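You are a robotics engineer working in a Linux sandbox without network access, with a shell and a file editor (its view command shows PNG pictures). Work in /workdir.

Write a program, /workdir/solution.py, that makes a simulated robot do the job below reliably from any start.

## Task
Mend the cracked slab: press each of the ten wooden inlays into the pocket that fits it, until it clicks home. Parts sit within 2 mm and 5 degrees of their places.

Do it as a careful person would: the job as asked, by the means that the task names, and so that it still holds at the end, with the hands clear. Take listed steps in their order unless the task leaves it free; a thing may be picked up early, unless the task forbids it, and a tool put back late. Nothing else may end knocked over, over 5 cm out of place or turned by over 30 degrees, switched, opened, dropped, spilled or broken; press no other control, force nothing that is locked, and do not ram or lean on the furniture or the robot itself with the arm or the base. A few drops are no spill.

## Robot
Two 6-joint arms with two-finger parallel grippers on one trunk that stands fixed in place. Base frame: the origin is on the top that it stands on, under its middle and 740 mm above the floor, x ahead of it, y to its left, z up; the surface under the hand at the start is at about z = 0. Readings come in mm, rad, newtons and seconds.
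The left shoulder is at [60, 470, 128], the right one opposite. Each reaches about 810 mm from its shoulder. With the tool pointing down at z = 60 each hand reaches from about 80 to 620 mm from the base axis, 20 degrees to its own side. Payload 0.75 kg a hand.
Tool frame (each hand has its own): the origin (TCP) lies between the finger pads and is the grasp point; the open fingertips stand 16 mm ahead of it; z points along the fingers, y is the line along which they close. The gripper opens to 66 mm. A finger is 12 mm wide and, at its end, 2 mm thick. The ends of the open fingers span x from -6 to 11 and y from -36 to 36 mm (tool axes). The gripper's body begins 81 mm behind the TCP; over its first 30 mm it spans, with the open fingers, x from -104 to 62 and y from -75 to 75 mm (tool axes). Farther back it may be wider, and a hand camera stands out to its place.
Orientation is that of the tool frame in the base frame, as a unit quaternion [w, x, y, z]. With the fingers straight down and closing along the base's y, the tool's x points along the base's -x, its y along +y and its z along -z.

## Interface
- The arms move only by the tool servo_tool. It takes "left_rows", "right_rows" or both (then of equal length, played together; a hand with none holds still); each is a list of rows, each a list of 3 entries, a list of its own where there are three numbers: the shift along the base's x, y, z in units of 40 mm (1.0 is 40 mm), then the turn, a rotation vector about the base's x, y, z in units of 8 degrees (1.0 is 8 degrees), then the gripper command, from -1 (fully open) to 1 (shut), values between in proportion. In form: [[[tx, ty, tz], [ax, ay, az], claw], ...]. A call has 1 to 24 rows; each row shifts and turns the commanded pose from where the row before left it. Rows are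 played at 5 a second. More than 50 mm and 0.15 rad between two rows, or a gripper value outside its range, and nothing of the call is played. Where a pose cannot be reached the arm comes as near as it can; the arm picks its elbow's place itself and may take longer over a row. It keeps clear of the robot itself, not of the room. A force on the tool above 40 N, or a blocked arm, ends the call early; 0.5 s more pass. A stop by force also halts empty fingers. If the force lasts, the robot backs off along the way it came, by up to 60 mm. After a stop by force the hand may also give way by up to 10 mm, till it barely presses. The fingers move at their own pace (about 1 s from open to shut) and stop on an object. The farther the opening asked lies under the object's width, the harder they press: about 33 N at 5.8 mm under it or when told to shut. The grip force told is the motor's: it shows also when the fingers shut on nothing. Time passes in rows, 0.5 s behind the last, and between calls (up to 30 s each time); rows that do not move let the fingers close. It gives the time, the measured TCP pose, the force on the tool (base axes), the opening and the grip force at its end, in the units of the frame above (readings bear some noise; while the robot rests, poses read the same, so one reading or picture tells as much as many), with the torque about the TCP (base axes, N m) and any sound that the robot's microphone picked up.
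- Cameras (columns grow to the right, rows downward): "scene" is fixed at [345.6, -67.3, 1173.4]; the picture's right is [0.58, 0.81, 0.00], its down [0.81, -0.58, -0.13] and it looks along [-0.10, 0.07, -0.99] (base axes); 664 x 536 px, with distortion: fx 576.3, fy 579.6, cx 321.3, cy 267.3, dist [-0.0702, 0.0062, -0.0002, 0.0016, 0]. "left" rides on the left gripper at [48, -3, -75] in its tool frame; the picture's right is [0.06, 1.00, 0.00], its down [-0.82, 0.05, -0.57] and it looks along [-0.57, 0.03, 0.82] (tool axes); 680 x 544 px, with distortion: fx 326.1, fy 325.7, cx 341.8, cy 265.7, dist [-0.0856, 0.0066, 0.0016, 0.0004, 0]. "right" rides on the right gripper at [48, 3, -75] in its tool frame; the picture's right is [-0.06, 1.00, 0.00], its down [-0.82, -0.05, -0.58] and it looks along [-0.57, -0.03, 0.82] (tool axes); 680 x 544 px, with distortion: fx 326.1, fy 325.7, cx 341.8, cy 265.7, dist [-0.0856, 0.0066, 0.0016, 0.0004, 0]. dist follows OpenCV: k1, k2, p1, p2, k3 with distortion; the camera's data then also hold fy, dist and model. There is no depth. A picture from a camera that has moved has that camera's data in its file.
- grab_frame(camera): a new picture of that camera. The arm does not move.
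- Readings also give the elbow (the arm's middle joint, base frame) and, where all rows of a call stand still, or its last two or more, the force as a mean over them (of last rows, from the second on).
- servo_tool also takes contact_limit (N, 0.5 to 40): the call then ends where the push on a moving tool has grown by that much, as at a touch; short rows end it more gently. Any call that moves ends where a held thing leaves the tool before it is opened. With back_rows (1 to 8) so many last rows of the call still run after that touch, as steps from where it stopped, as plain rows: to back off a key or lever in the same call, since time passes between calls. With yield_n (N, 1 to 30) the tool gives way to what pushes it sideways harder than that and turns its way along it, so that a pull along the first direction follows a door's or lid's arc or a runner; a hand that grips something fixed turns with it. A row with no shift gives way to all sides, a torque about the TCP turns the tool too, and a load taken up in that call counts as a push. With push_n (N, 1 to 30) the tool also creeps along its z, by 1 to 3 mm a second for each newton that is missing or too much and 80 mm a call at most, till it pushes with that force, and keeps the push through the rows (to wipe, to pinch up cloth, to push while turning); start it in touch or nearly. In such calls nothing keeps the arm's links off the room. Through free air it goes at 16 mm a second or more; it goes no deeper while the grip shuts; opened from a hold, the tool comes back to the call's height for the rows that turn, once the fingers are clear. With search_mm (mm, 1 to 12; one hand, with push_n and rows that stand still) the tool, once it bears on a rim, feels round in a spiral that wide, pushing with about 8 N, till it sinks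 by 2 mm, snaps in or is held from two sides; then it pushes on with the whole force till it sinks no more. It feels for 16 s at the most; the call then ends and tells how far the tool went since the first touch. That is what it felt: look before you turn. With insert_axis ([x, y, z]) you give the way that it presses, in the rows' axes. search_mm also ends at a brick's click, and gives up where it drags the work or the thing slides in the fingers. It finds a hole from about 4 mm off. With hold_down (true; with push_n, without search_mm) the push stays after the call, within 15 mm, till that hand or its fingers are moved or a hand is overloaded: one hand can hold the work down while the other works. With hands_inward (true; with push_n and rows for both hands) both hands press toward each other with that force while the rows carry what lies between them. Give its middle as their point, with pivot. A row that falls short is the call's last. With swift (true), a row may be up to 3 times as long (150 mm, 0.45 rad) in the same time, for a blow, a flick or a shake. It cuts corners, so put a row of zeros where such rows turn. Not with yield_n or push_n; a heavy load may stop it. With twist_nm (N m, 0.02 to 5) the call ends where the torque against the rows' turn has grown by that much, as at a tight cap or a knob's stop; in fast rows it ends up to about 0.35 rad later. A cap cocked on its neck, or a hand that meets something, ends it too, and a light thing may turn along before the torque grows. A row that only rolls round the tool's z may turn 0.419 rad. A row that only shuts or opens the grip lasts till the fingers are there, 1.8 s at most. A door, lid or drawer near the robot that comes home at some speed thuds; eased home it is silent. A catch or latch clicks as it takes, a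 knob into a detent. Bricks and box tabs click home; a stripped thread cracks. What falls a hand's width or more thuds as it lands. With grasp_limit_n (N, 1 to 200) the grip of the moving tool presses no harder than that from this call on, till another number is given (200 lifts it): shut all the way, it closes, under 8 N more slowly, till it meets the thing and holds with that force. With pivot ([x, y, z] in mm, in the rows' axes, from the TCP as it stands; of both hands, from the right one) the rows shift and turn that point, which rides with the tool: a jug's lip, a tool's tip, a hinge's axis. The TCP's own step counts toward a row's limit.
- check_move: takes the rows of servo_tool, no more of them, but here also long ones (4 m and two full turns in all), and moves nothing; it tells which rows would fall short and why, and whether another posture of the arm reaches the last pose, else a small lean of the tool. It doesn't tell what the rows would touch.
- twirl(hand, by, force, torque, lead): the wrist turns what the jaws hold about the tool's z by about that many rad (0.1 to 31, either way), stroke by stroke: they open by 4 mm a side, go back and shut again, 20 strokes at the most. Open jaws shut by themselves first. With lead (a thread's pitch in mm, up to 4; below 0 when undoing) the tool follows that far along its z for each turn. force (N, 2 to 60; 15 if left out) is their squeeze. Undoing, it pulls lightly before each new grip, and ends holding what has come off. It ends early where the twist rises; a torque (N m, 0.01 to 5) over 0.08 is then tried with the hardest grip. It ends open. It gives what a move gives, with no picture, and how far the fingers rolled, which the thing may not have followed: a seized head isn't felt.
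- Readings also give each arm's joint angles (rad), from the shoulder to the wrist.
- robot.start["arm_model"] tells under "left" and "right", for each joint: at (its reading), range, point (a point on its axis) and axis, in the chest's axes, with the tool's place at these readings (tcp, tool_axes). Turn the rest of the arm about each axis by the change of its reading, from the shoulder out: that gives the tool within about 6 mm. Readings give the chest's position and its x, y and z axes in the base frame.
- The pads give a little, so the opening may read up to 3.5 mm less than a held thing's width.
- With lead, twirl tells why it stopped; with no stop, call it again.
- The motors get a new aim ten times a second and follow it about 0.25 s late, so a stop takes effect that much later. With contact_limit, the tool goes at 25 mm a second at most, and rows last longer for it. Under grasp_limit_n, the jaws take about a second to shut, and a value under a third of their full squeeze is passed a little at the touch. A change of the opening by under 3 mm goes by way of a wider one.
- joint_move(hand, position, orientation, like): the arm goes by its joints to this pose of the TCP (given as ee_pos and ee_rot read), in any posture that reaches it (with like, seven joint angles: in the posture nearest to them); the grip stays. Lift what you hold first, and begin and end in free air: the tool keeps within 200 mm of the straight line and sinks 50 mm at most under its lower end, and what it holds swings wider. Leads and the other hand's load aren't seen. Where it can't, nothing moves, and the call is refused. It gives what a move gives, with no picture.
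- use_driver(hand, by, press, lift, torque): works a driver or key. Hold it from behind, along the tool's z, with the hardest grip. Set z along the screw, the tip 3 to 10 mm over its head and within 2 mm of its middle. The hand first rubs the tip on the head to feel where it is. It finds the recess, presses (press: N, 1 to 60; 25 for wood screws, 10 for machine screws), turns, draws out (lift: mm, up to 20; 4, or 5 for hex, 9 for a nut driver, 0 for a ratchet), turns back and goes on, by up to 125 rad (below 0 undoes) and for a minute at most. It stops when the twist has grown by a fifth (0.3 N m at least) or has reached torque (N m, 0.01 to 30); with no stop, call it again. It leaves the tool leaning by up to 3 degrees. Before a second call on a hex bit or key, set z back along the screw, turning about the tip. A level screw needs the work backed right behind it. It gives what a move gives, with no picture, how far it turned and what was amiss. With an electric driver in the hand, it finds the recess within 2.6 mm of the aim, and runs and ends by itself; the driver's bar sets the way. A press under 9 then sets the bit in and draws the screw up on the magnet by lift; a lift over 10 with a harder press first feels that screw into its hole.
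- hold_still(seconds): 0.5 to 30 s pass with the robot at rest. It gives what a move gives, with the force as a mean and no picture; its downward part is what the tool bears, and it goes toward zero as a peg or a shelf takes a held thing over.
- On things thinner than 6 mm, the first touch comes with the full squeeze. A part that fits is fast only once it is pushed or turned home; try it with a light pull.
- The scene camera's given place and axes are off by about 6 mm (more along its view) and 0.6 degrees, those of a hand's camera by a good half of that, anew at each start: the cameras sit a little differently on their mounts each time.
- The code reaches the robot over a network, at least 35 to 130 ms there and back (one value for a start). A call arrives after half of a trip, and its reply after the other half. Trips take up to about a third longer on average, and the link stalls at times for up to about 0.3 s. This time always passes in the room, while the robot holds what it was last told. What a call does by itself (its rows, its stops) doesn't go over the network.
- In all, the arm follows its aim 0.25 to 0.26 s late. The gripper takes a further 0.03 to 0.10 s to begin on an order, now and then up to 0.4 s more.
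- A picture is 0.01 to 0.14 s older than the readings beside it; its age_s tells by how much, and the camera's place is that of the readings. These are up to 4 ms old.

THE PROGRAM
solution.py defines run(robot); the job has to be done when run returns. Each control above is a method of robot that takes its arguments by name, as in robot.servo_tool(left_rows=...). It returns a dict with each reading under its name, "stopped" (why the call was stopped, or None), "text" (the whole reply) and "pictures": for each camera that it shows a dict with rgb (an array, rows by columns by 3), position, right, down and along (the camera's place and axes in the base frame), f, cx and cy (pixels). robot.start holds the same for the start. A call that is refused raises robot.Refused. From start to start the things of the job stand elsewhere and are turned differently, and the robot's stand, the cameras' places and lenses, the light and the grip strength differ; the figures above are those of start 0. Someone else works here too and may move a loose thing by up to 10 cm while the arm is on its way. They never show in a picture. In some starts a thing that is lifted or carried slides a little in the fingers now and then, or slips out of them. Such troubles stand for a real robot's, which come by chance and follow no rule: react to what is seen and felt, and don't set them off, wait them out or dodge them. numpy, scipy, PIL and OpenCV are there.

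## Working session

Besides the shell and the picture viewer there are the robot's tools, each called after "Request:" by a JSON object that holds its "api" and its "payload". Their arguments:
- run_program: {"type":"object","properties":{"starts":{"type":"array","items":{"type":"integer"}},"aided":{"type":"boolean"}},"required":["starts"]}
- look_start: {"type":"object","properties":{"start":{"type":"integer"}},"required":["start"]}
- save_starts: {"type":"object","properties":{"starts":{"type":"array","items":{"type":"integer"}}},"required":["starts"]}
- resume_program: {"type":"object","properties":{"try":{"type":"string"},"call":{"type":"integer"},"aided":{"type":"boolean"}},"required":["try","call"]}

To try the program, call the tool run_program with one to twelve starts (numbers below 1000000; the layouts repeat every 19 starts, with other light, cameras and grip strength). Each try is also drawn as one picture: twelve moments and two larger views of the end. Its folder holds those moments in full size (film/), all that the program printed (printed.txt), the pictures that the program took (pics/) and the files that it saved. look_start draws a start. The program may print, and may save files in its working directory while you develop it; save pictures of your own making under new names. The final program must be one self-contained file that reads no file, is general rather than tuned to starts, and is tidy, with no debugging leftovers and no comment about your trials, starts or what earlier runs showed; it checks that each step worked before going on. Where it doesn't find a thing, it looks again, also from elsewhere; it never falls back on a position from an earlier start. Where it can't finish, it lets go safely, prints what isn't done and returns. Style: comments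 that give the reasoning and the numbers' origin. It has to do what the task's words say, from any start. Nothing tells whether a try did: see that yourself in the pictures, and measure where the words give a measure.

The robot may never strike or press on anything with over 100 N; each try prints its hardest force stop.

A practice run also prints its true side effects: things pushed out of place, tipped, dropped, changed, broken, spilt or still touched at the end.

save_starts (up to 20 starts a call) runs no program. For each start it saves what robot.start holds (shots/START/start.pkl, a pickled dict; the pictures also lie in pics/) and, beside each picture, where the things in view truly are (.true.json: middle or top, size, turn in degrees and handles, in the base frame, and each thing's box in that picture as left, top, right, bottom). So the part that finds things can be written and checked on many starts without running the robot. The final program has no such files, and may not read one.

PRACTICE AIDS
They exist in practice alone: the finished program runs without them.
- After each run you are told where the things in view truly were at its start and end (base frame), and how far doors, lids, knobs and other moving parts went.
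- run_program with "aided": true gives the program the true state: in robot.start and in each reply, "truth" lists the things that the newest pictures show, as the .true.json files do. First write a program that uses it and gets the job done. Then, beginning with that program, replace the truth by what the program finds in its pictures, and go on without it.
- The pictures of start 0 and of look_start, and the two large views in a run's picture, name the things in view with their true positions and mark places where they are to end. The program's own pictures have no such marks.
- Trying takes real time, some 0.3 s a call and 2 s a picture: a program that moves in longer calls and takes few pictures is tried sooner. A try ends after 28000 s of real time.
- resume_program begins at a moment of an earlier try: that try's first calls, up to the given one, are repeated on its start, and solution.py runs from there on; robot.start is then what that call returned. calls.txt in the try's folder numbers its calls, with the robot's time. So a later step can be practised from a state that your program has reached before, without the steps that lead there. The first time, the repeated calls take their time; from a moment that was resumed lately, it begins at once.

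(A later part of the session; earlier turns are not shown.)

```bash
cd /workdir && sed -n 331,600p job.py
```

```text
        def hidden(points):    # it shows in front of the fingers too, so their mask won't do
            return hides(fingers, points, np.zeros(3), 1.2) | behind_slab(view, self.room.relief, points)

        def fitted(mm, degrees, guesses, reach):
            cov = carried(pads) @ spread(mm, degrees) @ carried(pads).T
            # From so near, the chamfer is two lines, and tells a tilt to 4 degrees at best.
            return fit_inlay(view, kind, prior, cov, guesses, mix, reach, hidden, 0 * view.blocked, swing > 10)

        pitch = np.clip(swing / 3, 0.3, 3)
        if mix == GREENER:
            fit = fitted((2, 0.7, 2), (1, pitch, 2), guesses, 6)
        else:
            fit = fitted(0.05, 0.1, None, 1.5)
            say('  still %.2f %d' % (fit.share, fit.count))
            if fit.share < 0.85:
                slid = fitted((2, 0.2, 2), (0.3, pitch, 0.3), guesses, 4)
                fit = slid if slid.share > 0.82 and slid.count > 1.15 * fit.count else fit
        record(self, 'held', arm, view, kind=kind, prior=prior, mix=mix, slide=slide, swing=swing, over_table=mix == GREENER, fit=fit, filled=self.room.filled)
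        say('  held %.2f %d' % (fit.share, fit.count), six(inv(prior) @ fit.T) / U)
        if fit.share < 0.68 or np.linalg.norm((fit.T @ pads - prior @ pads)[:3, 3]) > slide:
            return False
        arm.held.T = arm.mount @ fit.T
        return True

    # -- setting down and pressing in

    def let_go(self, arm):
        arm.held = None
        arm.stay(1, grip=min(arm.opening + RELEASE, OPEN))
        arm.withdraw(backed(arm.tool, 32))

    def set_down(self, arm):
        room, held = self.room, arm.held
        place = plan_set_down(room, arm)
        if place is None:
            raise Trouble(f"no room to set the {held.kind.name} down")
        planned = place @ inv(held.T)
        self.travel(arm, shifted(planned, (0, 0, 18)))
        self.fit_held(arm, arm.look(), GREENER, slide=9, swing=36)
        tool = place @ inv(held.T)
        if np.linalg.norm(gap(tool, planned)[3:]) > 10 * DEG:
            return    # it has swung in the fingers, and needs a new plan
        arm.go(shifted(tool, (0, 0, 2)), speed=4)
        arm.push(4, 3)
        say('  set down', six(place) / U, gap(arm.tool, tool) / U, arm.force)
        room.relays[held.kind] += 1
        room.add(Piece(held.kind, lowered(held.kind, squared(held.kind, arm.tool @ held.T), room.relief)))
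        self.let_go(arm)

    def fit_pocket(self, view, kind):
        """The slab's pose as this camera sees it, near one pocket."""
        room, pocket = self.room, pose((*kind.pocket, 0))
        nearby = poses_round(steps(9, 1.5), steps(9, 1.5), yaw=(-2, 0, 2))
        guesses = inv(view.camera) @ room.slab @ pocket @ nearby @ inv(pocket)
        fit = fit_slab(view, room.slab, room.filled, spread(3, 1), guesses)
        say('  slab %.2f %d' % (fit.share, fit.count), gap(view.camera @ fit.T @ pocket, room.slab @ pocket) / U)
        if fit.share < 0.5:
            self.find_slab(self.scene_view())
            raise Trouble("the slab is not where it was")
        room.slab = level(view.camera @ fit.T, SLAB_TOP)
        return view.camera @ fit.T

    def insert(self, arm, place):
        """Bring the held inlay over its pocket by sight, lower it and press it in."""
        kind = arm.held.kind
        slab = self.room.slab
        # Its ends, too, should be within 0.5 mm.
        yaw = 3 * DEG if kind.round else 0.5 / (kind.length / 2)
        tolerance = np.r_[0.7, 0.7, 1.5, DEG, DEG, yaw]

        def tool_at(height):
            return slab @ pose((0, 0, height)) @ place @ inv(arm.held.T)

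        def offset():
            return six(inv(slab @ place) @ arm.tool @ arm.held.T)

        def engaged():
            # On the rim the soft arm may read as much as 3 mm deep.
            return arm.clicked or offset()[2] < -5

        def measure():
            view = arm.look()
            if not (self.fit_held(arm, view, ANY_CHANGE, slide=2) and well_held(arm.held)):
                raise Trouble(f"the {kind.name} has slid in the fingers")
            view.blocked |= SHAPES[kind].cover(view, inv(arm.mount) @ arm.held.T, 4)
            return self.fit_pocket(view, kind)

        self.attempt = tool_at(0)
        self.travel(arm, tool_at(24))
        slab = measure()
        for approach in range(5):
            arm.go(tool_at(4), speed=8)
            slab = measure()
            arm.settle(arm.swung_up(tool_at(0), 3), tolerance, 6)
            say('  hover', offset() / U)
            arm.dip(7)
            say('  down', offset() / U, arm.force)
            # Pushed or dragged on the rim it may swing in the fingers, a round one above all.
            # So it feels its way only after clean approaches have failed.
            wary = approach < 3
            if not (wary and np.linalg.norm(offset()[:2]) > 1.5 and offset()[2] > -3):
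                arm.push(3, 6)
                if not engaged() and not (wary and kind.round):
                    arm.push(2, 12, search_mm=4)
                    say('  searched', offset() / U)
            if not engaged():
                arm.withdraw(tool_at(10))
                continue
            arm.press((12, 12, 20))
            if arm.clicked or not kind.round:    # without a click, it is judged once let go
                return
            # A round one may have swung in the fingers instead of sinking, and would then roll away.
            seen = self.fit_held(arm, arm.look(), ANY_CHANGE, slide=8, swing=24)
            if (seen or kind in self.room.upset) and offset()[2] < -7 and np.linalg.norm(offset()[3:5]) < 5 * DEG:
                return
            say('  no click', offset() / U)
            break
        raise Trouble(f"the {kind.name} does not go into its pocket")

    def press_home(self, kind):
        """Press with the shut fingertips on an inlay that stands in its pocket but has not clicked."""
        room = self.room
        arm, tool = plan_touch(room, apply(room.slab @ seat(kind), (0, 0, INLAY_HEIGHT)), TIP)
        if tool is None:
            raise Trouble(f"the {kind.name} is out of reach")
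        self.attempt = tool
        self.travel(arm, backed(tool, 40), OPEN)
        view = arm.look()
        home = self.fit_pocket(view, kind) @ seat(kind)
        fit = fit_in_pocket(view, kind, home)
        seen = view.camera @ fit.T
        off = six(inv(home) @ seen)
        say('press home', kind.name, '%.2f %d' % (fit.share, fit.count), off / U)
        record(self, 'proud', arm, view, kind=kind, home=home, fit=fit, filled=room.filled)
        if fit.share > 0.5 and well_in(home, seen) and self.presses[kind] < 3:
            # The middle first; then its ends in turn, beginning with the higher one.
            along = (0, -1, 1)[self.presses[kind]] * np.sign(off[4]) * (kind.length - kind.width) / 3
            self.presses[kind] += 1
            tool = shifted(tool, apply(seen, (along, 0, INLAY_HEIGHT)) - apply(tool, TIP))
            arm.clicked = False
            arm.go(shifted(tool, (0, 0, 8)), grip=2, speed=8)
            arm.settle(shifted(tool, (0, 0, 7)), PRESS_TOLERANCE, 4)
            arm.go(shifted(tool, (0, 0, -3)), speed=3)
            arm.press((12, 20, 30))
            arm.withdraw(shifted(arm.tool, (0, 0, 25)))
            return
        room.started.remove(kind)
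        self.presses[kind] = 0
        if fit.share <= 0.5:
            room.lose(Piece(kind, home))
        elif off[2] > 2.5 or not well_in(home, seen):    # it has to be put in anew
            room.add(Piece(kind, seen))
        elif kind in room.upset:    # on the pocket's floor without a click, so upside down
            room.add(Piece(kind, home @ FLIP))
        else:    # on the floor, right way up and pressed with 30 N: its catch had taken unheard
            room.seated.append(kind)

    def deliver(self, arm):
        room, held = self.room, arm.held
        place, cost = plan_seating(room, arm, held.kind, held.T)
        say('deliver', held.kind.name, '%.1f' % cost, apply(inv(held.T), finger_points(0)[:8])[:, 2].min().round(1))
        if well_held(held) and cost < relay_cost(room, held.kind) and not room.obstructed(held):
            self.insert(arm, place)
            room.started.append(held.kind)
            self.let_go(arm)
        else:
            self.set_down(arm)

    # -- the main loop

    def step(self):
        room = self.room
        for arm in self.arms:
            if arm.held:
                return self.deliver(arm)
        if not self.surveyed:
            return self.survey()
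        if room.lost and not (room.sought and (room.loose or room.started)):
            return self.hunt()
        if room.started:
            return self.press_home(room.started[0])
        for piece in room.loose:
            if piece.kind in room.filled:
                piece.kind = min(room.missing, key=lambda kind: abs(kind.length - piece.kind.length))
                piece.sharp = False
        # What lies on the slab comes first, for it is in the way.
        grasp = (self.choose([piece for piece in room.loose if not piece.plain])
                 or self.choose([piece for piece in room.loose if not room.obstructed(piece)]))
        awkward = [piece for piece in room.loose if piece.sharp and room.relief(piece.middle) == 0
                   and (grasp is None or piece is grasp.piece and self.misses[piece.kind] > 1)]
        if awkward:
            return self.drag(awkward[0])
        if grasp is None:    # perhaps what was seen is no inlay: find them anew
            room.loose, room.sought = [], False
            raise Trouble("no inlay is within reach")
        say('pick', grasp.piece.kind.name, grasp.arm.side, '%.1f' % grasp.cost, grasp.piece.middle, 'call', self.robot.n)
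        self.pick(grasp)

    def recover(self):
        """After a mishap: draw the hand back from the work, with what it still holds."""
        room, self.surveyed = self.room, False
        for arm in self.arms:
            if arm in self.parked:
                continue
            arm.stay(3)
            if arm.held and arm.clicked:
                room.seated.append(arm.held.kind)
            elif arm.held and arm.empty:
                room.lose(Piece(arm.held.kind, arm.tool @ arm.held.T))
            elif arm.held:    # it will be set down and grasped anew
                arm.held.sharp = False
                arm.withdraw(shifted(arm.tool, (0, 0, 20)))
                continue
            self.let_go(arm)

    def work(self):
        """Take step after step; a mishap is followed by taking stock, up to a limit."""
        action, mishaps = self.prepare, 0
        if self.room.loose: action = self.step  # dev
        for _ in range(150):
            try:
                checkpoint(self)  # dev
                self.attempt = None
                action()
                action = self.step
            except (Trouble, self.robot.Refused) as trouble:
                print("Trying again:", trouble)
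                self.room.shunned += [] if self.attempt is None else [self.attempt]
                action, mishaps = self.prepare if action == self.prepare else self.recover, mishaps + 1
            self.heed_sounds()
            if len(self.room.seated) == len(KINDS) or mishaps > 20:
                return

    def heed_sounds(self):
        """A catch that has snapped or popped belongs to the inlay that was nearest to the hand."""
        room = self.room
        for arm in self.arms:
            while arm.sounds:
                snapped, place = arm.sounds.pop(0)
                place = np.r_[place[:2], SLAB_TOP]
                nearest = min(room.inlays, key=lambda piece: piece.distance(place), default=None)
                before, after = (room.started, room.seated) if snapped else (room.seated, room.started)
                if nearest and nearest.kind in before and nearest.distance(place) < 20:
                    before.remove(nearest.kind)
                    after.append(nearest.kind)

    def put_down_here(self, arm):
        for _ in range(3):    # a push goes 80 mm at most
            arm.push(24, 3)
        self.let_go(arm)

    def finish(self):
        for arm in self.arms:
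            for action in (self.set_down, self.put_down_here, self.park):
                if arm.held or action == self.park:
                    try:
                        action(arm)
                    except (Trouble, self.robot.Refused) as trouble:
                        print("While clearing the hands:", trouble)
        left = [kind.name for kind in KINDS if kind not in self.room.seated]
        print("Not done: " + ", ".join(left) if left else "All ten inlays are home.")


def run(robot):
    job = Job(robot)
    job.work()
    job.finish()
```

Request:
{"api": "run_program", "payload": {"starts": [1068,1073,1074,1075,1076,1077,1078,1079,1080,1081,1082,1083]}}

```text
start 1068: the program ran to its end; ended at 637 s after 408 calls; force stops 0; side effects: none; picture: runs/037_start1068/film.png
truly, at the start (base frame, mm): butterfly inlay middle [572.0, -122.0, 11.0], turned 67.0 degrees; butterfly inlay middle [126.0, 188.0, 11.0], turned -137.0 degrees; butterfly inlay middle [627.0, 69.0, 11.0], turned 111.0 degrees; butterfly inlay middle [208.0, -514.0, 11.0], turned -22.0 degrees; butterfly inlay middle [454.0, 356.0, 11.0], turned -1.0 degrees; butterfly inlay middle [420.0, -459.0, 11.0], turned 27.0 degrees; butterfly inlay middle [296.0, 231.0, 11.0], turned 108.0 degrees; round inlay middle [229.0, 243.0, 11.0], turned 88.0 degrees; round inlay middle [385.0, -396.0, 11.0], turned 10.0 degrees; round inlay middle [512.0, 34.0, 11.0], turned -13.0 degrees; cracked slab middle [368.0, -50.0, 15.0], turned -90.0 degrees
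truly, at the end (base frame, mm): butterfly inlay middle [374.0, 134.0, 29.0], turned -90.0 degrees; butterfly inlay middle [357.0, 79.0, 29.0], turned 90.0 degrees; butterfly inlay middle [365.0, 25.0, 29.0], turned 90.0 degrees; butterfly inlay middle [365.0, -27.0, 29.0], turned 90.0 degrees; butterfly inlay middle [380.0, -79.0, 29.0], turned 90.0 degrees; butterfly inlay middle [370.0, -131.0, 29.0], turned -91.0 degrees; butterfly inlay middle [369.0, -179.0, 29.0], turned 90.0 degrees; round inlay middle [409.0, -233.0, 29.0], turned 123.0 degrees; round inlay middle [327.0, -227.0, 29.0], turned 14.0 degrees; round inlay middle [432.0, -29.0, 29.0], turned -28.0 degrees
Trying again: the round 22 is not where it was
Trying again: stopped in row 10 (left hand): the held thing left the tool; the commanded pose is now the measured one
All ten inlays are home.

start 1073: the program ran to its end; ended at 540 s after 357 calls; force stops 0; side effects: none; picture: runs/037_start1073/film.png
truly, at the start (base frame, mm): butterfly inlay middle [167.0, -207.0, 11.0], turned 3.0 degrees; butterfly inlay middle [601.0, 55.0, 11.0], turned 127.0 degrees; butterfly inlay middle [355.0, 394.0, 11.0], turned -172.0 degrees; butterfly inlay middle [111.0, -334.0, 11.0], turned -175.0 degrees; butterfly inlay middle [505.0, 248.0, 11.0], turned 5.0 degrees; butterfly inlay middle [487.0, -220.0, 11.0], turned -166.0 degrees; butterfly inlay middle [528.0, -1.0, 11.0], turned 93.0 degrees; round inlay middle [136.0, -111.0, 11.0], turned -73.0 degrees; round inlay middle [536.0, -315.0, 11.0], turned -144.0 degrees; round inlay middle [185.0, -387.0, 11.0], turned 99.0 degrees; cracked slab middle [318.0, -100.0, 15.0], turned -90.0 degrees
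truly, at the end (base frame, mm): butterfly inlay middle [323.0, 85.0, 29.0], turned -90.0 degrees; butterfly inlay middle [307.0, 30.0, 29.0], turned 90.0 degrees; butterfly inlay middle [314.0, -24.0, 29.0], turned -90.0 degrees; butterfly inlay middle [315.0, -76.0, 29.0], turned 90.0 degrees; butterfly inlay middle [330.0, -128.0, 29.0], turned -90.0 degrees; butterfly inlay middle [320.0, -180.0, 29.0], turned 90.0 degrees; butterfly inlay middle [320.0, -228.0, 29.0], turned -90.0 degrees; round inlay middle [359.0, -282.0, 29.0], turned -75.0 degrees; round inlay middle [277.0, -276.0, 29.0], turned -145.0 degrees; round inlay middle [382.0, -78.0, 29.0], turned -111.0 degrees; cracked slab middle [318.0, -100.0, 15.0], turned -90.0 degrees
Trying again: the round 22 is not where it was
All ten inlays are home.

start 1074: the program ran to its end; ended at 694 s after 450 calls; force stops 0; side effects: none; picture: runs/037_start1074/film.png
truly, at the start (base frame, mm): butterfly inlay middle [599.0, -198.0, 11.0], turned -119.0 degrees; butterfly inlay middle [319.0, 354.0, 11.0], turned 82.0 degrees; butterfly inlay middle [386.0, 452.0, 11.0], turned 83.0 degrees; butterfly inlay middle [126.0, -97.0, 11.0], turned -137.0 degrees; butterfly inlay middle [535.0, 38.0, 11.0], turned 64.0 degrees; butterfly inlay middle [440.0, -356.0, 11.0], turned 144.0 degrees; butterfly inlay middle [153.0, -43.0, 11.0], turned 99.0 degrees; round inlay middle [527.0, 145.0, 11.0], turned 54.0 degrees; round inlay middle [401.0, -458.0, 11.0], turned 34.0 degrees; round inlay middle [253.0, -330.0, 11.0], turned 68.0 degrees; cracked slab middle [368.0, -50.0, 15.0], turned -90.0 degrees
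truly, at the end (base frame, mm): butterfly inlay middle [370.0, 135.0, 29.0], turned -90.0 degrees; butterfly inlay middle [354.0, 80.0, 29.0], turned 91.0 degrees; butterfly inlay middle [362.0, 26.0, 29.0], turned -89.0 degrees; butterfly inlay middle [363.0, -26.0, 29.0], turned 91.0 degrees; butterfly inlay middle [379.0, -78.0, 29.0], turned 91.0 degrees; butterfly inlay middle [370.0, -130.0, 29.0], turned 90.0 degrees; butterfly inlay middle [370.0, -178.0, 29.0], turned 91.0 degrees; round inlay middle [411.0, -232.0, 29.0], turned 86.0 degrees; round inlay middle [328.0, -227.0, 29.0], turned 35.0 degrees; round inlay middle [431.0, -28.0, 29.0], turned -33.0 degrees
Trying again: the round 16 has slid in the fingers
Trying again: the round 30 is not where it was
All ten inlays are home.

start 1075: the program ran to its end; ended at 611 s after 389 calls; force stops 0; side effects: none; picture: runs/037_start1075/film.png
truly, at the start (base frame, mm): butterfly inlay middle [494.0, -445.0, 11.0], turned -52.0 degrees; butterfly inlay middle [152.0, 184.0, 11.0], turned 65.0 degrees; butterfly inlay middle [540.0, 408.0, 11.0], turned -46.0 degrees; butterfly inlay middle [241.0, -196.0, 11.0], turned -2.0 degrees; butterfly inlay middle [154.0, 315.0, 11.0], turned -129.0 degrees; butterfly inlay middle [641.0, -143.0, 11.0], turned -137.0 degrees; butterfly inlay middle [275.0, 270.0, 11.0], turned 69.0 degrees; round inlay middle [441.0, 363.0, 11.0], turned -25.0 degrees; round inlay middle [183.0, -224.0, 11.0], turned 90.0 degrees; round inlay middle [385.0, -578.0, 11.0], turned 82.0 degrees; cracked slab middle [368.0, -50.0, 15.0], turned -90.0 degrees
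truly, at the end (base frame, mm): butterfly inlay middle [373.0, 136.0, 29.0], turned -90.0 degrees; butterfly inlay middle [357.0, 81.0, 29.0], turned -90.0 degrees; butterfly inlay middle [365.0, 27.0, 29.0], turned 90.0 degrees; butterfly inlay middle [366.0, -25.0, 29.0], turned -89.0 degrees; butterfly inlay middle [381.0, -77.0, 29.0], turned -90.0 degrees; butterfly inlay middle [371.0, -129.0, 29.0], turned 90.0 degrees; butterfly inlay middle [371.0, -177.0, 29.0], turned -90.0 degrees; round inlay middle [411.0, -231.0, 29.0], turned -178.0 degrees; round inlay middle [329.0, -225.0, 29.0], turned 93.0 degrees; round inlay middle [433.0, -27.0, 29.0], turned -36.0 degrees
Trying again: the round 16 has slid in the fingers
All ten inlays are home.

start 1076: the program ran to its end; ended at 485 s after 354 calls; force stops 0; side effects: none; picture: runs/037_start1076/film.png
truly, at the start (base frame, mm): butterfly inlay middle [479.0, -256.0, 11.0], turned -46.0 degrees; butterfly inlay middle [83.0, 292.0, 11.0], turned 176.0 degrees; butterfly inlay middle [416.0, 394.0, 11.0], turned 129.0 degrees; butterfly inlay middle [282.0, -271.0, 11.0], turned -170.0 degrees; butterfly inlay middle [477.0, 130.0, 11.0], turned -38.0 degrees; butterfly inlay middle [260.0, -177.0, 11.0], turned 12.0 degrees; butterfly inlay middle [552.0, 546.0, 11.0], turned -6.0 degrees; round inlay middle [280.0, 514.0, 11.0], turned 135.0 degrees; round inlay middle [85.0, 14.0, 11.0], turned -50.0 degrees; round inlay middle [442.0, -62.0, 11.0], turned 54.0 degrees; cracked slab middle [318.0, 100.0, 15.0], turned -90.0 degrees
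truly, at the end (base frame, mm): butterfly inlay middle [323.0, 285.0, 29.0], turned -90.0 degrees; butterfly inlay middle [307.0, 230.0, 29.0], turned -90.0 degrees; butterfly inlay middle [314.0, 176.0, 29.0], turned 90.0 degrees; butterfly inlay middle [315.0, 124.0, 29.0], turned 90.0 degrees; butterfly inlay middle [330.0, 72.0, 29.0], turned -90.0 degrees; butterfly inlay middle [321.0, 20.0, 29.0], turned 91.0 degrees; butterfly inlay middle [320.0, -28.0, 29.0], turned -90.0 degrees; round inlay middle [360.0, -82.0, 29.0], turned -120.0 degrees; round inlay middle [278.0, -77.0, 29.0], turned -14.0 degrees; round inlay middle [382.0, 122.0, 29.0], turned 99.0 degrees; cracked slab middle [318.0, 100.0, 15.0], turned -90.0 degrees
All ten inlays are home.

start 1077: the program ran to its end; ended at 831 s after 512 calls; force stops 0; side effects: none; picture: runs/037_start1077/film.png
truly, at the start (base frame, mm): butterfly inlay middle [387.0, -325.0, 11.0], turned 40.0 degrees; butterfly inlay middle [305.0, 393.0, 11.0], turned -103.0 degrees; butterfly inlay middle [407.0, 305.0, 11.0], turned 103.0 degrees; butterfly inlay middle [91.0, -258.0, 11.0], turned -168.0 degrees; butterfly inlay middle [489.0, 71.0, 11.0], turned 23.0 degrees; butterfly inlay middle [275.0, -351.0, 11.0], turned -102.0 degrees; butterfly inlay middle [106.0, 256.0, 11.0], turned -53.0 degrees; round inlay middle [515.0, 253.0, 11.0], turned -23.0 degrees; round inlay middle [69.0, -145.0, 11.0], turned -159.0 degrees; round inlay middle [495.0, -345.0, 11.0], turned 178.0 degrees; cracked slab middle [318.0, 0.0, 15.0], turned -90.0 degrees
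truly, at the end (base frame, mm): butterfly inlay middle [323.0, 185.0, 29.0], turned -90.0 degrees; butterfly inlay middle [307.0, 130.0, 29.0], turned -90.0 degrees; butterfly inlay middle [314.0, 76.0, 29.0], turned 90.0 degrees; butterfly inlay middle [315.0, 24.0, 29.0], turned -89.0 degrees; butterfly inlay middle [330.0, -28.0, 29.0], turned 90.0 degrees; butterfly inlay middle [321.0, -80.0, 29.0], turned -89.0 degrees; butterfly inlay middle [320.0, -128.0, 29.0], turned 90.0 degrees; round inlay middle [360.0, -182.0, 29.0], turned -77.0 degrees; round inlay middle [278.0, -176.0, 29.0], turned -156.0 degrees; round inlay middle [382.0, 22.0, 29.0], turned 36.0 degrees
Trying again: stopped in row 8 (right hand): the held thing left the tool; the commanded pose is now the measured one
Trying again: stopped in row 8 (right hand): the held thing left the tool; the commanded pose is now the measured one
Trying again: the butterfly 64 is not where it was
Trying again: stopped in row 10 (left hand): the held thing left the tool; the commanded pose is now the measured one
All ten inlays are home.

start 1078: the program ran to its end; ended at 814 s after 506 calls; force stops 0; side effects: none; picture: runs/037_start1078/film.png
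truly, at the start (base frame, mm): butterfly inlay middle [429.0, -340.0, 11.0], turned 1.0 degrees; butterfly inlay middle [220.0, 437.0, 11.0], turned 112.0 degrees; butterfly inlay middle [457.0, 403.0, 11.0], turned 8.0 degrees; butterfly inlay middle [266.0, -248.0, 11.0], turned 34.0 degrees; butterfly inlay middle [367.0, 365.0, 11.0], turned 5.0 degrees; butterfly inlay middle [139.0, -316.0, 11.0], turned 108.0 degrees; butterfly inlay middle [168.0, 355.0, 11.0], turned 31.0 degrees; round inlay middle [76.0, 121.0, 11.0], turned -5.0 degrees; round inlay middle [211.0, -50.0, 11.0], turned 37.0 degrees; round inlay middle [521.0, -361.0, 11.0], turned 1.0 degrees; cracked slab middle [368.0, 50.0, 15.0], turned -90.0 degrees
truly, at the end (base frame, mm): butterfly inlay middle [373.0, 235.0, 29.0], turned -90.0 degrees; butterfly inlay middle [357.0, 180.0, 29.0], turned 90.0 degrees; butterfly inlay middle [364.0, 126.0, 29.0], turned -90.0 degrees; butterfly inlay middle [365.0, 74.0, 29.0], turned -90.0 degrees; butterfly inlay middle [380.0, 22.0, 29.0], turned 90.0 degrees; butterfly inlay middle [371.0, -30.0, 29.0], turned -90.0 degrees; butterfly inlay middle [370.0, -78.0, 29.0], turned -90.0 degrees; round inlay middle [410.0, -132.0, 29.0], turned -92.0 degrees; round inlay middle [328.0, -126.0, 29.0], turned 44.0 degrees; round inlay middle [432.0, 72.0, 29.0], turned -97.0 degrees
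Trying again: the round 16 has slid in the fingers
Trying again: the round 16 has slid in the fingers
Trying again: the round 16 does not go into its pocket
All ten inlays are home.

start 1079: the program ran to its end; ended at 649 s after 429 calls; force stops 0; side effects: none; picture: runs/037_start1079/film.png
truly, at the start (base frame, mm): butterfly inlay middle [551.0, -68.0, 11.0], turned -167.0 degrees; butterfly inlay middle [165.0, 274.0, 11.0], turned -81.0 degrees; butterfly inlay middle [272.0, 265.0, 11.0], turned 12.0 degrees; butterfly inlay middle [337.0, -318.0, 11.0], turned 59.0 degrees; butterfly inlay middle [541.0, 89.0, 11.0], turned 67.0 degrees; butterfly inlay middle [440.0, -342.0, 11.0], turned -71.0 degrees; butterfly inlay middle [360.0, 238.0, 11.0], turned 75.0 degrees; round inlay middle [122.0, 65.0, 11.0], turned 69.0 degrees; round inlay middle [185.0, -159.0, 11.0], turned 171.0 degrees; round inlay middle [218.0, -6.0, 11.0], turned -3.0 degrees; cracked slab middle [368.0, -50.0, 15.0], turned -90.0 degrees
truly, at the end (base frame, mm): butterfly inlay middle [373.0, 135.0, 29.0], turned 90.0 degrees; butterfly inlay middle [357.0, 80.0, 29.0], turned -90.0 degrees; butterfly inlay middle [364.0, 26.0, 29.0], turned 89.0 degrees; butterfly inlay middle [365.0, -26.0, 29.0], turned 90.0 degrees; butterfly inlay middle [380.0, -78.0, 29.0], turned -90.0 degrees; butterfly inlay middle [370.0, -130.0, 29.0], turned -91.0 degrees; butterfly inlay middle [369.0, -178.0, 29.0], turned 90.0 degrees; round inlay middle [409.0, -232.0, 29.0], turned -33.0 degrees; round inlay middle [327.0, -226.0, 29.0], turned 173.0 degrees; round inlay middle [432.0, -28.0, 29.0], turned -142.0 degrees
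Trying again: the round 16 has slid in the fingers
Trying again: the round 16 has slid in the fingers
Trying again: the round 16 has slid in the fingers
Trying again: the round 16 is not where it was
All ten inlays are home.

start 1080: the program ran to its end; ended at 524 s after 340 calls; force stops 0; side effects: none; picture: runs/037_start1080/film.png
truly, at the start (base frame, mm): butterfly inlay middle [155.0, -268.0, 11.0], turned 29.0 degrees; butterfly inlay middle [116.0, 150.0, 11.0], turned -32.0 degrees; butterfly inlay middle [223.0, 365.0, 11.0], turned -137.0 degrees; butterfly inlay middle [188.0, 51.0, 11.0], turned -163.0 degrees; butterfly inlay middle [528.0, 155.0, 11.0], turned 7.0 degrees; butterfly inlay middle [435.0, -270.0, 11.0], turned -84.0 degrees; butterfly inlay middle [465.0, 377.0, 11.0], turned 7.0 degrees; round inlay middle [358.0, 500.0, 11.0], turned 66.0 degrees; round inlay middle [223.0, -269.0, 11.0], turned 86.0 degrees; round inlay middle [539.0, 51.0, 11.0], turned -13.0 degrees; cracked slab middle [368.0, 50.0, 15.0], turned -90.0 degrees
truly, at the end (base frame, mm): butterfly inlay middle [373.0, 234.0, 29.0], turned -90.0 degrees; butterfly inlay middle [357.0, 179.0, 29.0], turned -90.0 degrees; butterfly inlay middle [364.0, 125.0, 29.0], turned 90.0 degrees; butterfly inlay middle [365.0, 73.0, 29.0], turned -90.0 degrees; butterfly inlay middle [381.0, 21.0, 29.0], turned 90.0 degrees; butterfly inlay middle [371.0, -31.0, 29.0], turned 90.0 degrees; butterfly inlay middle [370.0, -79.0, 29.0], turned -90.0 degrees; round inlay middle [410.0, -133.0, 29.0], turned 29.0 degrees; round inlay middle [328.0, -127.0, 29.0], turned 85.0 degrees; round inlay middle [432.0, 71.0, 29.0], turned 35.0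 degrees
Trying again: the butterfly 80 is not where it was
All ten inlays are home.

start 1081: the program ran to its end; ended at 600 s after 386 calls; force stops 0; side effects: none; picture: runs/037_start1081/film.png
truly, at the start (base frame, mm): butterfly inlay middle [408.0, -370.0, 11.0], turned 114.0 degrees; butterfly inlay middle [177.0, 158.0, 11.0], turned 137.0 degrees; butterfly inlay middle [594.0, 329.0, 11.0], turned -62.0 degrees; butterfly inlay middle [148.0, 67.0, 11.0], turned 142.0 degrees; butterfly inlay middle [513.0, 247.0, 11.0], turned 172.0 degrees; butterfly inlay middle [569.0, -235.0, 11.0], turned 108.0 degrees; butterfly inlay middle [383.0, 323.0, 11.0], turned 123.0 degrees; round inlay middle [203.0, 319.0, 11.0], turned 93.0 degrees; round inlay middle [392.0, -292.0, 11.0], turned 165.0 degrees; round inlay middle [267.0, -361.0, 11.0], turned 69.0 degrees; cracked slab middle [368.0, 50.0, 15.0], turned -90.0 degrees
truly, at the end (base frame, mm): butterfly inlay middle [374.0, 233.0, 29.0], turned 90.0 degrees; butterfly inlay middle [358.0, 178.0, 29.0], turned 90.0 degrees; butterfly inlay middle [366.0, 124.0, 29.0], turned 90.0 degrees; butterfly inlay middle [367.0, 72.0, 29.0], turned 89.0 degrees; butterfly inlay middle [382.0, 20.0, 29.0], turned -90.0 degrees; butterfly inlay middle [373.0, -32.0, 29.0], turned 90.0 degrees; butterfly inlay middle [372.0, -80.0, 29.0], turned 90.0 degrees; round inlay middle [412.0, -134.0, 29.0], turned 21.0 degrees; round inlay middle [330.0, -128.0, 29.0], turned 166.0 degrees; round inlay middle [434.0, 70.0, 29.0], turned -81.0 degrees
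All ten inlays are home.

start 1082: the program ran to its end; ended at 536 s after 357 calls; force stops 0; side effects: none; picture: runs/037_start1082/film.png
truly, at the start (base frame, mm): butterfly inlay middle [50.0, -273.0, 11.0], turned 171.0 degrees; butterfly inlay middle [62.0, 185.0, 11.0], turned -122.0 degrees; butterfly inlay middle [359.0, 480.0, 11.0], turned 120.0 degrees; butterfly inlay middle [216.0, -300.0, 11.0], turned -62.0 degrees; butterfly inlay middle [223.0, 379.0, 11.0], turned 141.0 degrees; butterfly inlay middle [449.0, -262.0, 11.0], turned -10.0 degrees; butterfly inlay middle [66.0, 89.0, 11.0], turned 29.0 degrees; round inlay middle [270.0, 295.0, 11.0], turned 143.0 degrees; round inlay middle [447.0, -326.0, 11.0], turned 0.0 degrees; round inlay middle [399.0, -246.0, 11.0], turned 125.0 degrees; cracked slab middle [318.0, 0.0, 15.0], turned -90.0 degrees
truly, at the end (base frame, mm): butterfly inlay middle [325.0, 182.0, 29.0], turned 90.0 degrees; butterfly inlay middle [309.0, 127.0, 29.0], turned 90.0 degrees; butterfly inlay middle [316.0, 73.0, 29.0], turned 90.0 degrees; butterfly inlay middle [317.0, 21.0, 29.0], turned 91.0 degrees; butterfly inlay middle [333.0, -31.0, 29.0], turned -90.0 degrees; butterfly inlay middle [323.0, -83.0, 29.0], turned 90.0 degrees; butterfly inlay middle [323.0, -131.0, 29.0], turned 90.0 degrees; round inlay middle [363.0, -185.0, 29.0], turned -78.0 degrees; round inlay middle [281.0, -179.0, 29.0], turned 1.0 degrees; round inlay middle [384.0, 19.0, 29.0], turned -100.0 degrees
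Trying again: the butterfly 56 has slid in the fingers
All ten inlays are home.

start 1083: the program ran to its end; ended at 478 s after 301 calls; force stops 0; side effects: none; picture: runs/037_start1083/film.png
truly, at the start (base frame, mm): butterfly inlay middle [299.0, -306.0, 11.0], turned 79.0 degrees; butterfly inlay middle [376.0, 494.0, 11.0], turned -77.0 degrees; butterfly inlay middle [368.0, 394.0, 11.0], turned 138.0 degrees; butterfly inlay middle [163.0, 23.0, 11.0], turned 138.0 degrees; butterfly inlay middle [550.0, 137.0, 11.0], turned 86.0 degrees; butterfly inlay middle [239.0, -493.0, 11.0], turned -126.0 degrees; butterfly inlay middle [432.0, 291.0, 11.0], turned 178.0 degrees; round inlay middle [159.0, 89.0, 11.0], turned 60.0 degrees; round inlay middle [119.0, -188.0, 11.0], turned 9.0 degrees; round inlay middle [523.0, -79.0, 11.0], turned -71.0 degrees; cracked slab middle [318.0, 0.0, 15.0], turned -90.0 degrees
truly, at the end (base frame, mm): butterfly inlay middle [323.0, 185.0, 29.0], turned -90.0 degrees; butterfly inlay middle [307.0, 130.0, 29.0], turned -90.0 degrees; butterfly inlay middle [314.0, 76.0, 29.0], turned 90.0 degrees; butterfly inlay middle [315.0, 24.0, 29.0], turned -90.0 degrees; butterfly inlay middle [330.0, -28.0, 29.0], turned 90.0 degrees; butterfly inlay middle [321.0, -80.0, 29.0], turned -90.0 degrees; butterfly inlay middle [320.0, -128.0, 29.0], turned -89.0 degrees; round inlay middle [360.0, -182.0, 29.0], turned 171.0 degrees; round inlay middle [278.0, -176.0, 29.0], turned 14.0 degrees; round inlay middle [382.0, 22.0, 29.0], turned -78.0 degrees
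All ten inlays are home.
```

```bash
cd /workdir && awk '/pick round 16/{f=1} f' runs/037_start1079/say.txt | cut -c1-170 | head -150
```

```text
pick round 16 right 1.9 [218.4  -9.4  11. ] call 159
  examine round 16 1.00 126 [ 0.   0.5 -0.7  0.  -0.2 -0. ]
  refit 1.00 140 [-0.1  0.1  0.1 -0.2 -0.6  0. ]
      settled 1 [-0.5  0.4  1.  -0.1 -0.2  0.1]
  shut 14.7 16
  held 1.00 54 [ 1.   0.1 -0.2  0.4  0.   0. ]
deliver round 16 0.5 14.8
  still 1.00 54
  held 1.00 54 [0.  0.  0.  0.  0.1 0. ]
  slab 0.90 398 [-0.1 -0.1 -0.1 -0.2  0.   0. ]
  still 1.00 54
  held 1.00 54 [0. 0. 0. 0. 0. 0.]
  slab 0.83 269 [ 0.5  0.2  0.2 -0.1 -0.  -0.2]
      settled 4 [ 0.1  0.   0.8  0.6  0.4 -0.3]
  hover [-0.2  0.4  2.2  0.7 -0.1  0.3]
  down [ 1.4 -0.5 -1.1  0.4 -0.5  0.1] [-3.2 -3.3  0.6]
      push 6 [430.5 -36.   58.4] [ 0.8  0.8 10.3] False
  still 0.68 36
  held 0.98 52 [ 1.3 -0.3 -2.7 -0.3 -0.1  0. ]
Trying again: the round 16 has slid in the fingers
deliver round 16 0.8 14.7
  held 0.97 76 [ 0.8 -0.3  2.4 -1.1 -4.4 -0. ]
      push 3 [ 499.5 -185.5   28.8] [-0.7 -0.2  7.6] False
  set down [ 502.9 -182.4    0.    -0.    -0.  -160. ] [ 3.2 -0.8  0.9  0.3 -0.3  0.4] [-0.7 -0.2  7.6]
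  scene slab 0.96 [-0.5 -0.3 -0.5 -0.  -0.   0.2]
survey [('b72', 542, 86), ('b40', 360, 235), ('b88', 552, -70), ('r16', 506, -183)]
pick round 16 right 2.0 [ 506.1 -183.1   11. ] call 197
  examine round 16 1.00 146 [ 0.6  0.  -0.6  0.7 -1.5 -0. ]
  refit 0.99 147 [-0.1 -0.4  0.5 -0.5 -1.7 -0. ]
      settled 0 [ 0.6  1.   0.9 -0.1 -0.1  0.3]
  shut 14.7 16
  held 1.00 65 [ 2.4  0.1  1.5  0.5 -0.  -0. ]
deliver round 16 0.5 12.9
  still 0.98 65
  held 0.98 65 [-0.1 -0.  -0.  -0.   0.  -0. ]
  slab 0.86 271 [ 0.2 -0.2 -0.  -0.2  0.1 -0. ]
  still 0.97 64
  held 0.97 64 [-0.   0.  -0.   0.   0.1  0. ]
  slab 0.88 193 [ 0.1  0.2  0.1 -0.  -0.  -0. ]
      settled 3 [-0.2 -0.2 -0.9 -0.2 -0.1 -0.2]
  hover [ 0.9  0.2  3.9  0.2 -0.3  0.2]
  down [ 0.3  0.1 -1.9  0.2  0.2  0.2] [-4.9 -5.7 -0.5]
      push 6 [430.9 -32.4  58.5] [-1.4 -1.4  7.6] False
  still 0.48 32
  held 0.94 62 [-1.6 -0.2  1.4 -0.2  0.  -0. ]
Trying again: the round 16 has slid in the fingers
deliver round 16 1.0 12.9
  held 1.00 93 [-0.7 -0.3 -0.9 -0.6  7.2  0. ]
      push 3 [ 496.5 -202.9   29.5] [1.9 3.6 5.1] False
  set down [ 502.9 -206.8    0.     0.     0.   -40. ] [-1.3 -0.4 -1.2 -0.1 -0.3 -0.2] [1.9 3.6 5.1]
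  scene slab 0.96 [-0.1  0.  -0.7  0.  -0.   0. ]
survey [('b72', 541, 87), ('b40', 360, 235), ('b88', 552, -70), ('r16', 502, -207)]
pick round 16 right 2.1 [ 501.6 -207.2   11. ] call 229
  examine round 16 1.00 116 [-0.5 -0.1  0.4  0.   0.2  0. ]
  refit 0.99 137 [ 0.3 -0.2 -0.3  0.2  0.6  0. ]
      settled 0 [ 0.5  0.6  0.7 -0.  -0.3  0.3]
  shut 14.7 16
  held 1.00 56 [-0.6 -0.   1.3 -0.1  0.1 -0. ]
deliver round 16 0.7 13.3
  still 1.00 56
  held 1.00 56 [-0.  0.  0.  0.  0. -0.]
  slab 0.78 282 [ 0.1 -0.4  0.3  0.   0.  -0.2]
  still 1.00 56
  held 1.00 56 [-0. -0.  0. -0.  0.  0.]
  slab 0.80 236 [ 0.6  0.9  1.3 -0.4 -0.4  0.3]
      settled 0 [ 0.4  0.  -1.3 -0.7 -0.4 -0.2]
  hover [-0.1 -0.7  4.4 -0.9  0.3  0.2]
  down [ 0.7 -0.2 -0.6 -0.7 -0.1  0.2] [-1.5 -1.9  0.4]
      push 6 [427.4 -33.9  59.3] [ 0.2  0.7 10. ] False
  still 0.52 29
  held 1.00 53 [ 1.4 -0.1 -3.2 -0.1 -0.2  0. ]
Trying again: the round 16 has slid in the fingers
deliver round 16 1.5 13.2
  held 0.97 78 [ 1.1 -0.   0.8 -0.1 -3.8 -0. ]
      push 3 [ 494.8 -186.1   29.1] [ 1.8 -0.4  5.5] False
  set down [ 502.9 -182.4    0.    -0.    -0.  -160. ] [-0.6 -1.   1.1  0.1 -0.  -0.2] [ 1.8 -0.4  5.5]
  scene slab 0.96 [-0.5 -0.4 -0.8  0.  -0.  -0. ]
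survey [('b72', 541, 87), ('b40', 360, 235), ('b88', 552, -71), ('r16', 502, -183)]
pick round 16 right 2.6 [ 502.3 -183.5   11. ] call 260
  examine round 16 1.00 148 [ 0.6  0.1 -0.9  0.5 -1.   0. ]
  refit 0.01 2 [ 3.1  0.7  0.6 -0.   0.  -0. ]
Trying again: the round 16 is not where it was
  scene slab 0.96 [ 0.1  0.  -0.5  0.  -0.  -0. ]
survey [('b72', 542, 86), ('b40', 360, 235), ('b88', 552, -71), ('r16', 514, -97)]
  scene slab 0.96 [ 0.1  0.1 -0.6  0.  -0.   0. ]
survey [('b72', 542, 86), ('b40', 360, 235), ('b88', 552, -70), ('r16', 515, -97)]
hunt [514.6 -96.7]
  examine butterfly 88 1.00 318 [-0.9 -0.   0.4  0.7 -0.8 -0.8]
  examine round 16 1.00 148 [-0.   0.1 -1.2  0.5 -1.4  0. ]
pick round 16 right 3.1 [513.9 -96.5   9.8] call 272
  examine round 16 1.00 148 [-0.2 -0.1 -0.6  0.7 -1.2 -0. ]
  refit 0.99 144 [-0.2 -0.1  0.5  1.1 -1.3  0. ]
      settled 2 [-1.2 -0.7  0.8 -0.2  0.4  0.1]
  shut 14.7 16
  held 0.96 71 [-0.7  0.   0.8  0.5 -0.  -0. ]
deliver round 16 0.2 13.6
  still 0.97 72
  held 0.97 72 [-0.  0. -0.  0.  0.  0.]
  slab 0.91 260 [ 0.2 -0.3 -0.2 -0.1  0.1 -0.1]
  still 0.99 72
  held 0.99 72 [-0.  0. -0.  0.  0.  0.]
  slab 0.85 216 [ 0.2 -0.  -0.3 -0.2  0.2  0. ]
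      settled 3 [-0.5 -0.5 -0.5 -0.3 -0.1  0. ]
  hover [ 1.2 -0.5  3.5 -0.  -0.5 -0. ]
  down [ 0.3  0.2 -1.3  0.2  0.   0. ] [-2.2 -1.7  1.6]
      push 6 [431.4 -33.2  53.7] [-0.9 -0.7  3. ] False
    #292 424.3  ['heard: snap']
      push 12 [431.2 -33.   48.7] [-1.9 -3.7 13.2] True
      push 2 [431.2 -33.   48.7] [-3.9 -3.8  1.3] True
pick butterfly 40 left 9.0 [359.9 234.8  11. ] call 295
  examine butterfly 40 0.85 168 [-2.4  0.5 -5.   0.1  4.   0.5]
  refit 0.99 169 [ 3.6  0.2  5.1  0.4 -0.6 -0.5]
      settled 1 [ 0.4  0.7 -0.3 -0.2 -0.1  0. ]
  shut 10.2 7.9
  held 1.00 77 [ 1.4 -0.   1.4 -0.1 -0.8 -0. ]
deliver butterfly 40 inf 13.0
  held 0.98 93 [ 0.   0.1  0.1  0.1 -0.3 -0.1]
      push 3 [237.2   9.5  28.2] [0.1 0.3 8.7] False
  set down [235.7  12.2   0.    0.    0.  -80. ] [ 1.2 -0.8 -0.8 -0.3  0.3 -0.1] [0.1 0.3 8.7]
pick butterfly 40 right 0.0 [236.8  11.3  11. ] call 313
  examine butterfly 40 0.81 157 [ 0.6  0.5 -1.1  0.6 -1.   1.5]
  refit 0.88 170 [ 0.   0.3  0.5 -0.8 -0.5 -0.3]
      settled 3 [-0.2  0.4  0.5  0.2  0.2 -0. ]
  shut 9.9 7.9
  held 1.00 75 [ 0.8  0.   0.5 -0.2 -0.6  0.1]
deliver butterfly 40 0.0 13.9
  still 0.97 73
  held 0.97 73 [-0. -0. -0. -0.  0.  0.]
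  slab 0.94 291 [-0.4  0.3 -0.3  0.  -0.1  0.2]
  still 0.99 74
  held 0.99 74 [ 0. -0.  0. -0.  0. -0.]
  slab 0.83 204 [ 0.4 -0.3 -0.1  0.1 -0.   0. ]
      settled 5 [-0.4  0.5 -1.4 -0.   0.3 -0.2]
  hover [ 1.1 -0.1  4.5  0.3 -0.6  0.2]
  down [ 0.4 -0.4 -0.6 -0.  -0.1  0.2] [-3.5 -2.1  2.1]
      push 6 [ 373.1 -181.8   52.7] [-0.5  0.4  2.9] False
    #337 493.6  ['heard: snap']
      push 12 [ 372.8 -181.5   48. ] [-1.8 -1.5 14. ] True
      push 2 [ 372.9 -181.5   48. ] [-1.4 -1.2 -1.5] True
pick butterfly 72 left 12.1 [542.3  86.4  11. ] call 340
  examine butterfly 72 1.00 208 [ 0.  -0.4  0.8 -0.   0.4  1.2]
  refit 1.00 208 [-0.   0.  -0.2 -0.2  0.9  0. ]
      settled 0 [ 1.5  0.7 -0.2 -0.   0.2  0.4]
  shut 15.3 12.5
  held 0.97 97 [-1.6 -0.1 -0.3  0.3 -0.8  0.7]
deliver butterfly 72 inf 14.7
  held 0.98 96 [ 0.2  0.1 -0.2  0.  -0.3 -0. ]
      push 3 [205.8   6.7  30.4] [-0.4 -2.7  8.3] False
  set down [ 211.4   12.2    0.    -0.    -0.  -140. ] [ 0.9  0.1 -0.4  0.4 -0.5  0.1] [-0.4 -2.7  8.3]
pick butterfly 72 right 0.0 [212.5  12.4  11. ] call 357
```

View /workdir/runs/037_start1079/film.png

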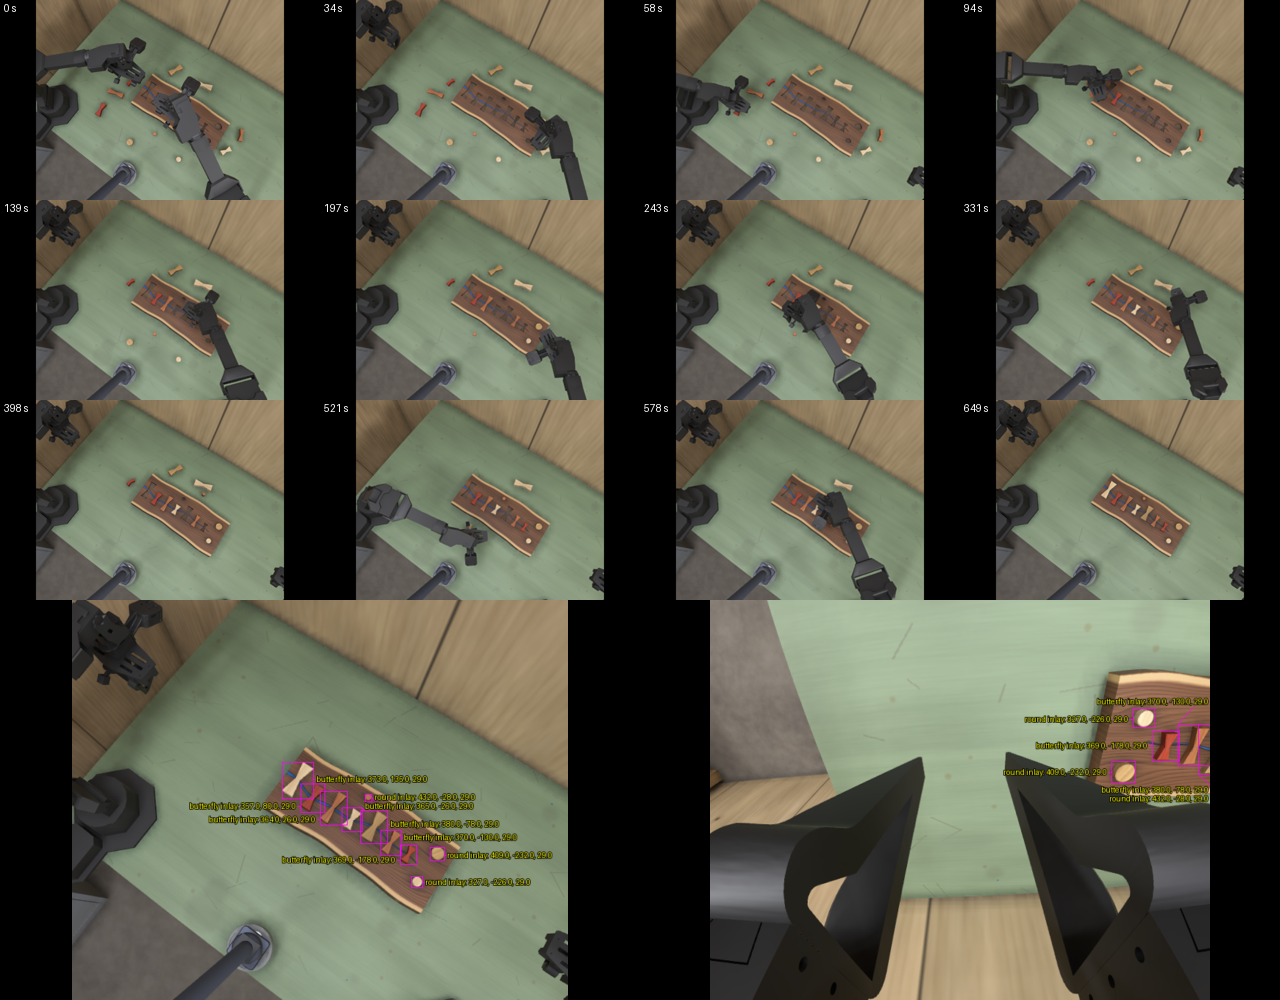

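```bash
cd /workdir && cat st.py && ls runs | sed 's/_start.*//' | uniq -c | tail -15
```

```text
"""insertion statistics: st.py glob"""
import sys,glob,re,numpy as np
np.set_printoptions(precision=1,suppress=True,linewidth=200)
rows=[]
def vec(l): return np.array(re.search(r'\[(.*?)\]',l).group(1).split(),float)
for f in sorted(glob.glob('runs/%s*/say.txt'%sys.argv[1])):
    cur=None
    for l in open(f):
        if l.startswith('deliver'): kind=' '.join(l.split()[1:3]); cur=None
        elif l.startswith('  hover'): cur=dict(run=f[5:-8],kind=kind,hover=vec(l),search=False,push6=False,click=False,uns=uns); rows.append(cur)
        elif 'settled' in l: uns='uns' in l
        elif cur is None: continue
        elif l.startswith('  down'): cur['down']=vec(l); cur['F']=vec(l[l.index(']')+1:])
        elif 'push 6' in l: cur['push6']=True
        elif l.startswith('  searched'): cur['search']=True; cur['after']=vec(l)
        elif 'snap' in l: cur['click']=True
        elif l.startswith(('pick','Trying','press home')): cur=None
for t in ('round','butterfly'):
    R=[r for r in rows if r['kind'].startswith(t) and 'down' in r]
    print(t,len(R),'direct',sum(not r['push6'] for r in R),'push',sum(r['push6'] and not r['search'] for r in R),'search',sum(r['search'] for r in R),'no click',sum(not r['click'] for r in R),'unsettled',sum(r['uns'] for r in R))
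if len(sys.argv)>2:
    for r in rows:
        if 'down' in r and re.search(sys.argv[2],r['kind']) and (r['push6'] or not r['click'] or len(sys.argv)>3): print(r['run'][9:],r['kind'][0]+r['kind'][-2:],r['hover'],r['down'],'%.0f'%r['F'][2],r.get('after','-'),'' if r['click'] else 'NOCLICK')
      4 023
      1 024
     12 025
      2 026
      2 027
      1 028
     12 029
      8 030
      1 031
      8 032
     10 033
      1 034
      2 035
      2 036
     12 037
```

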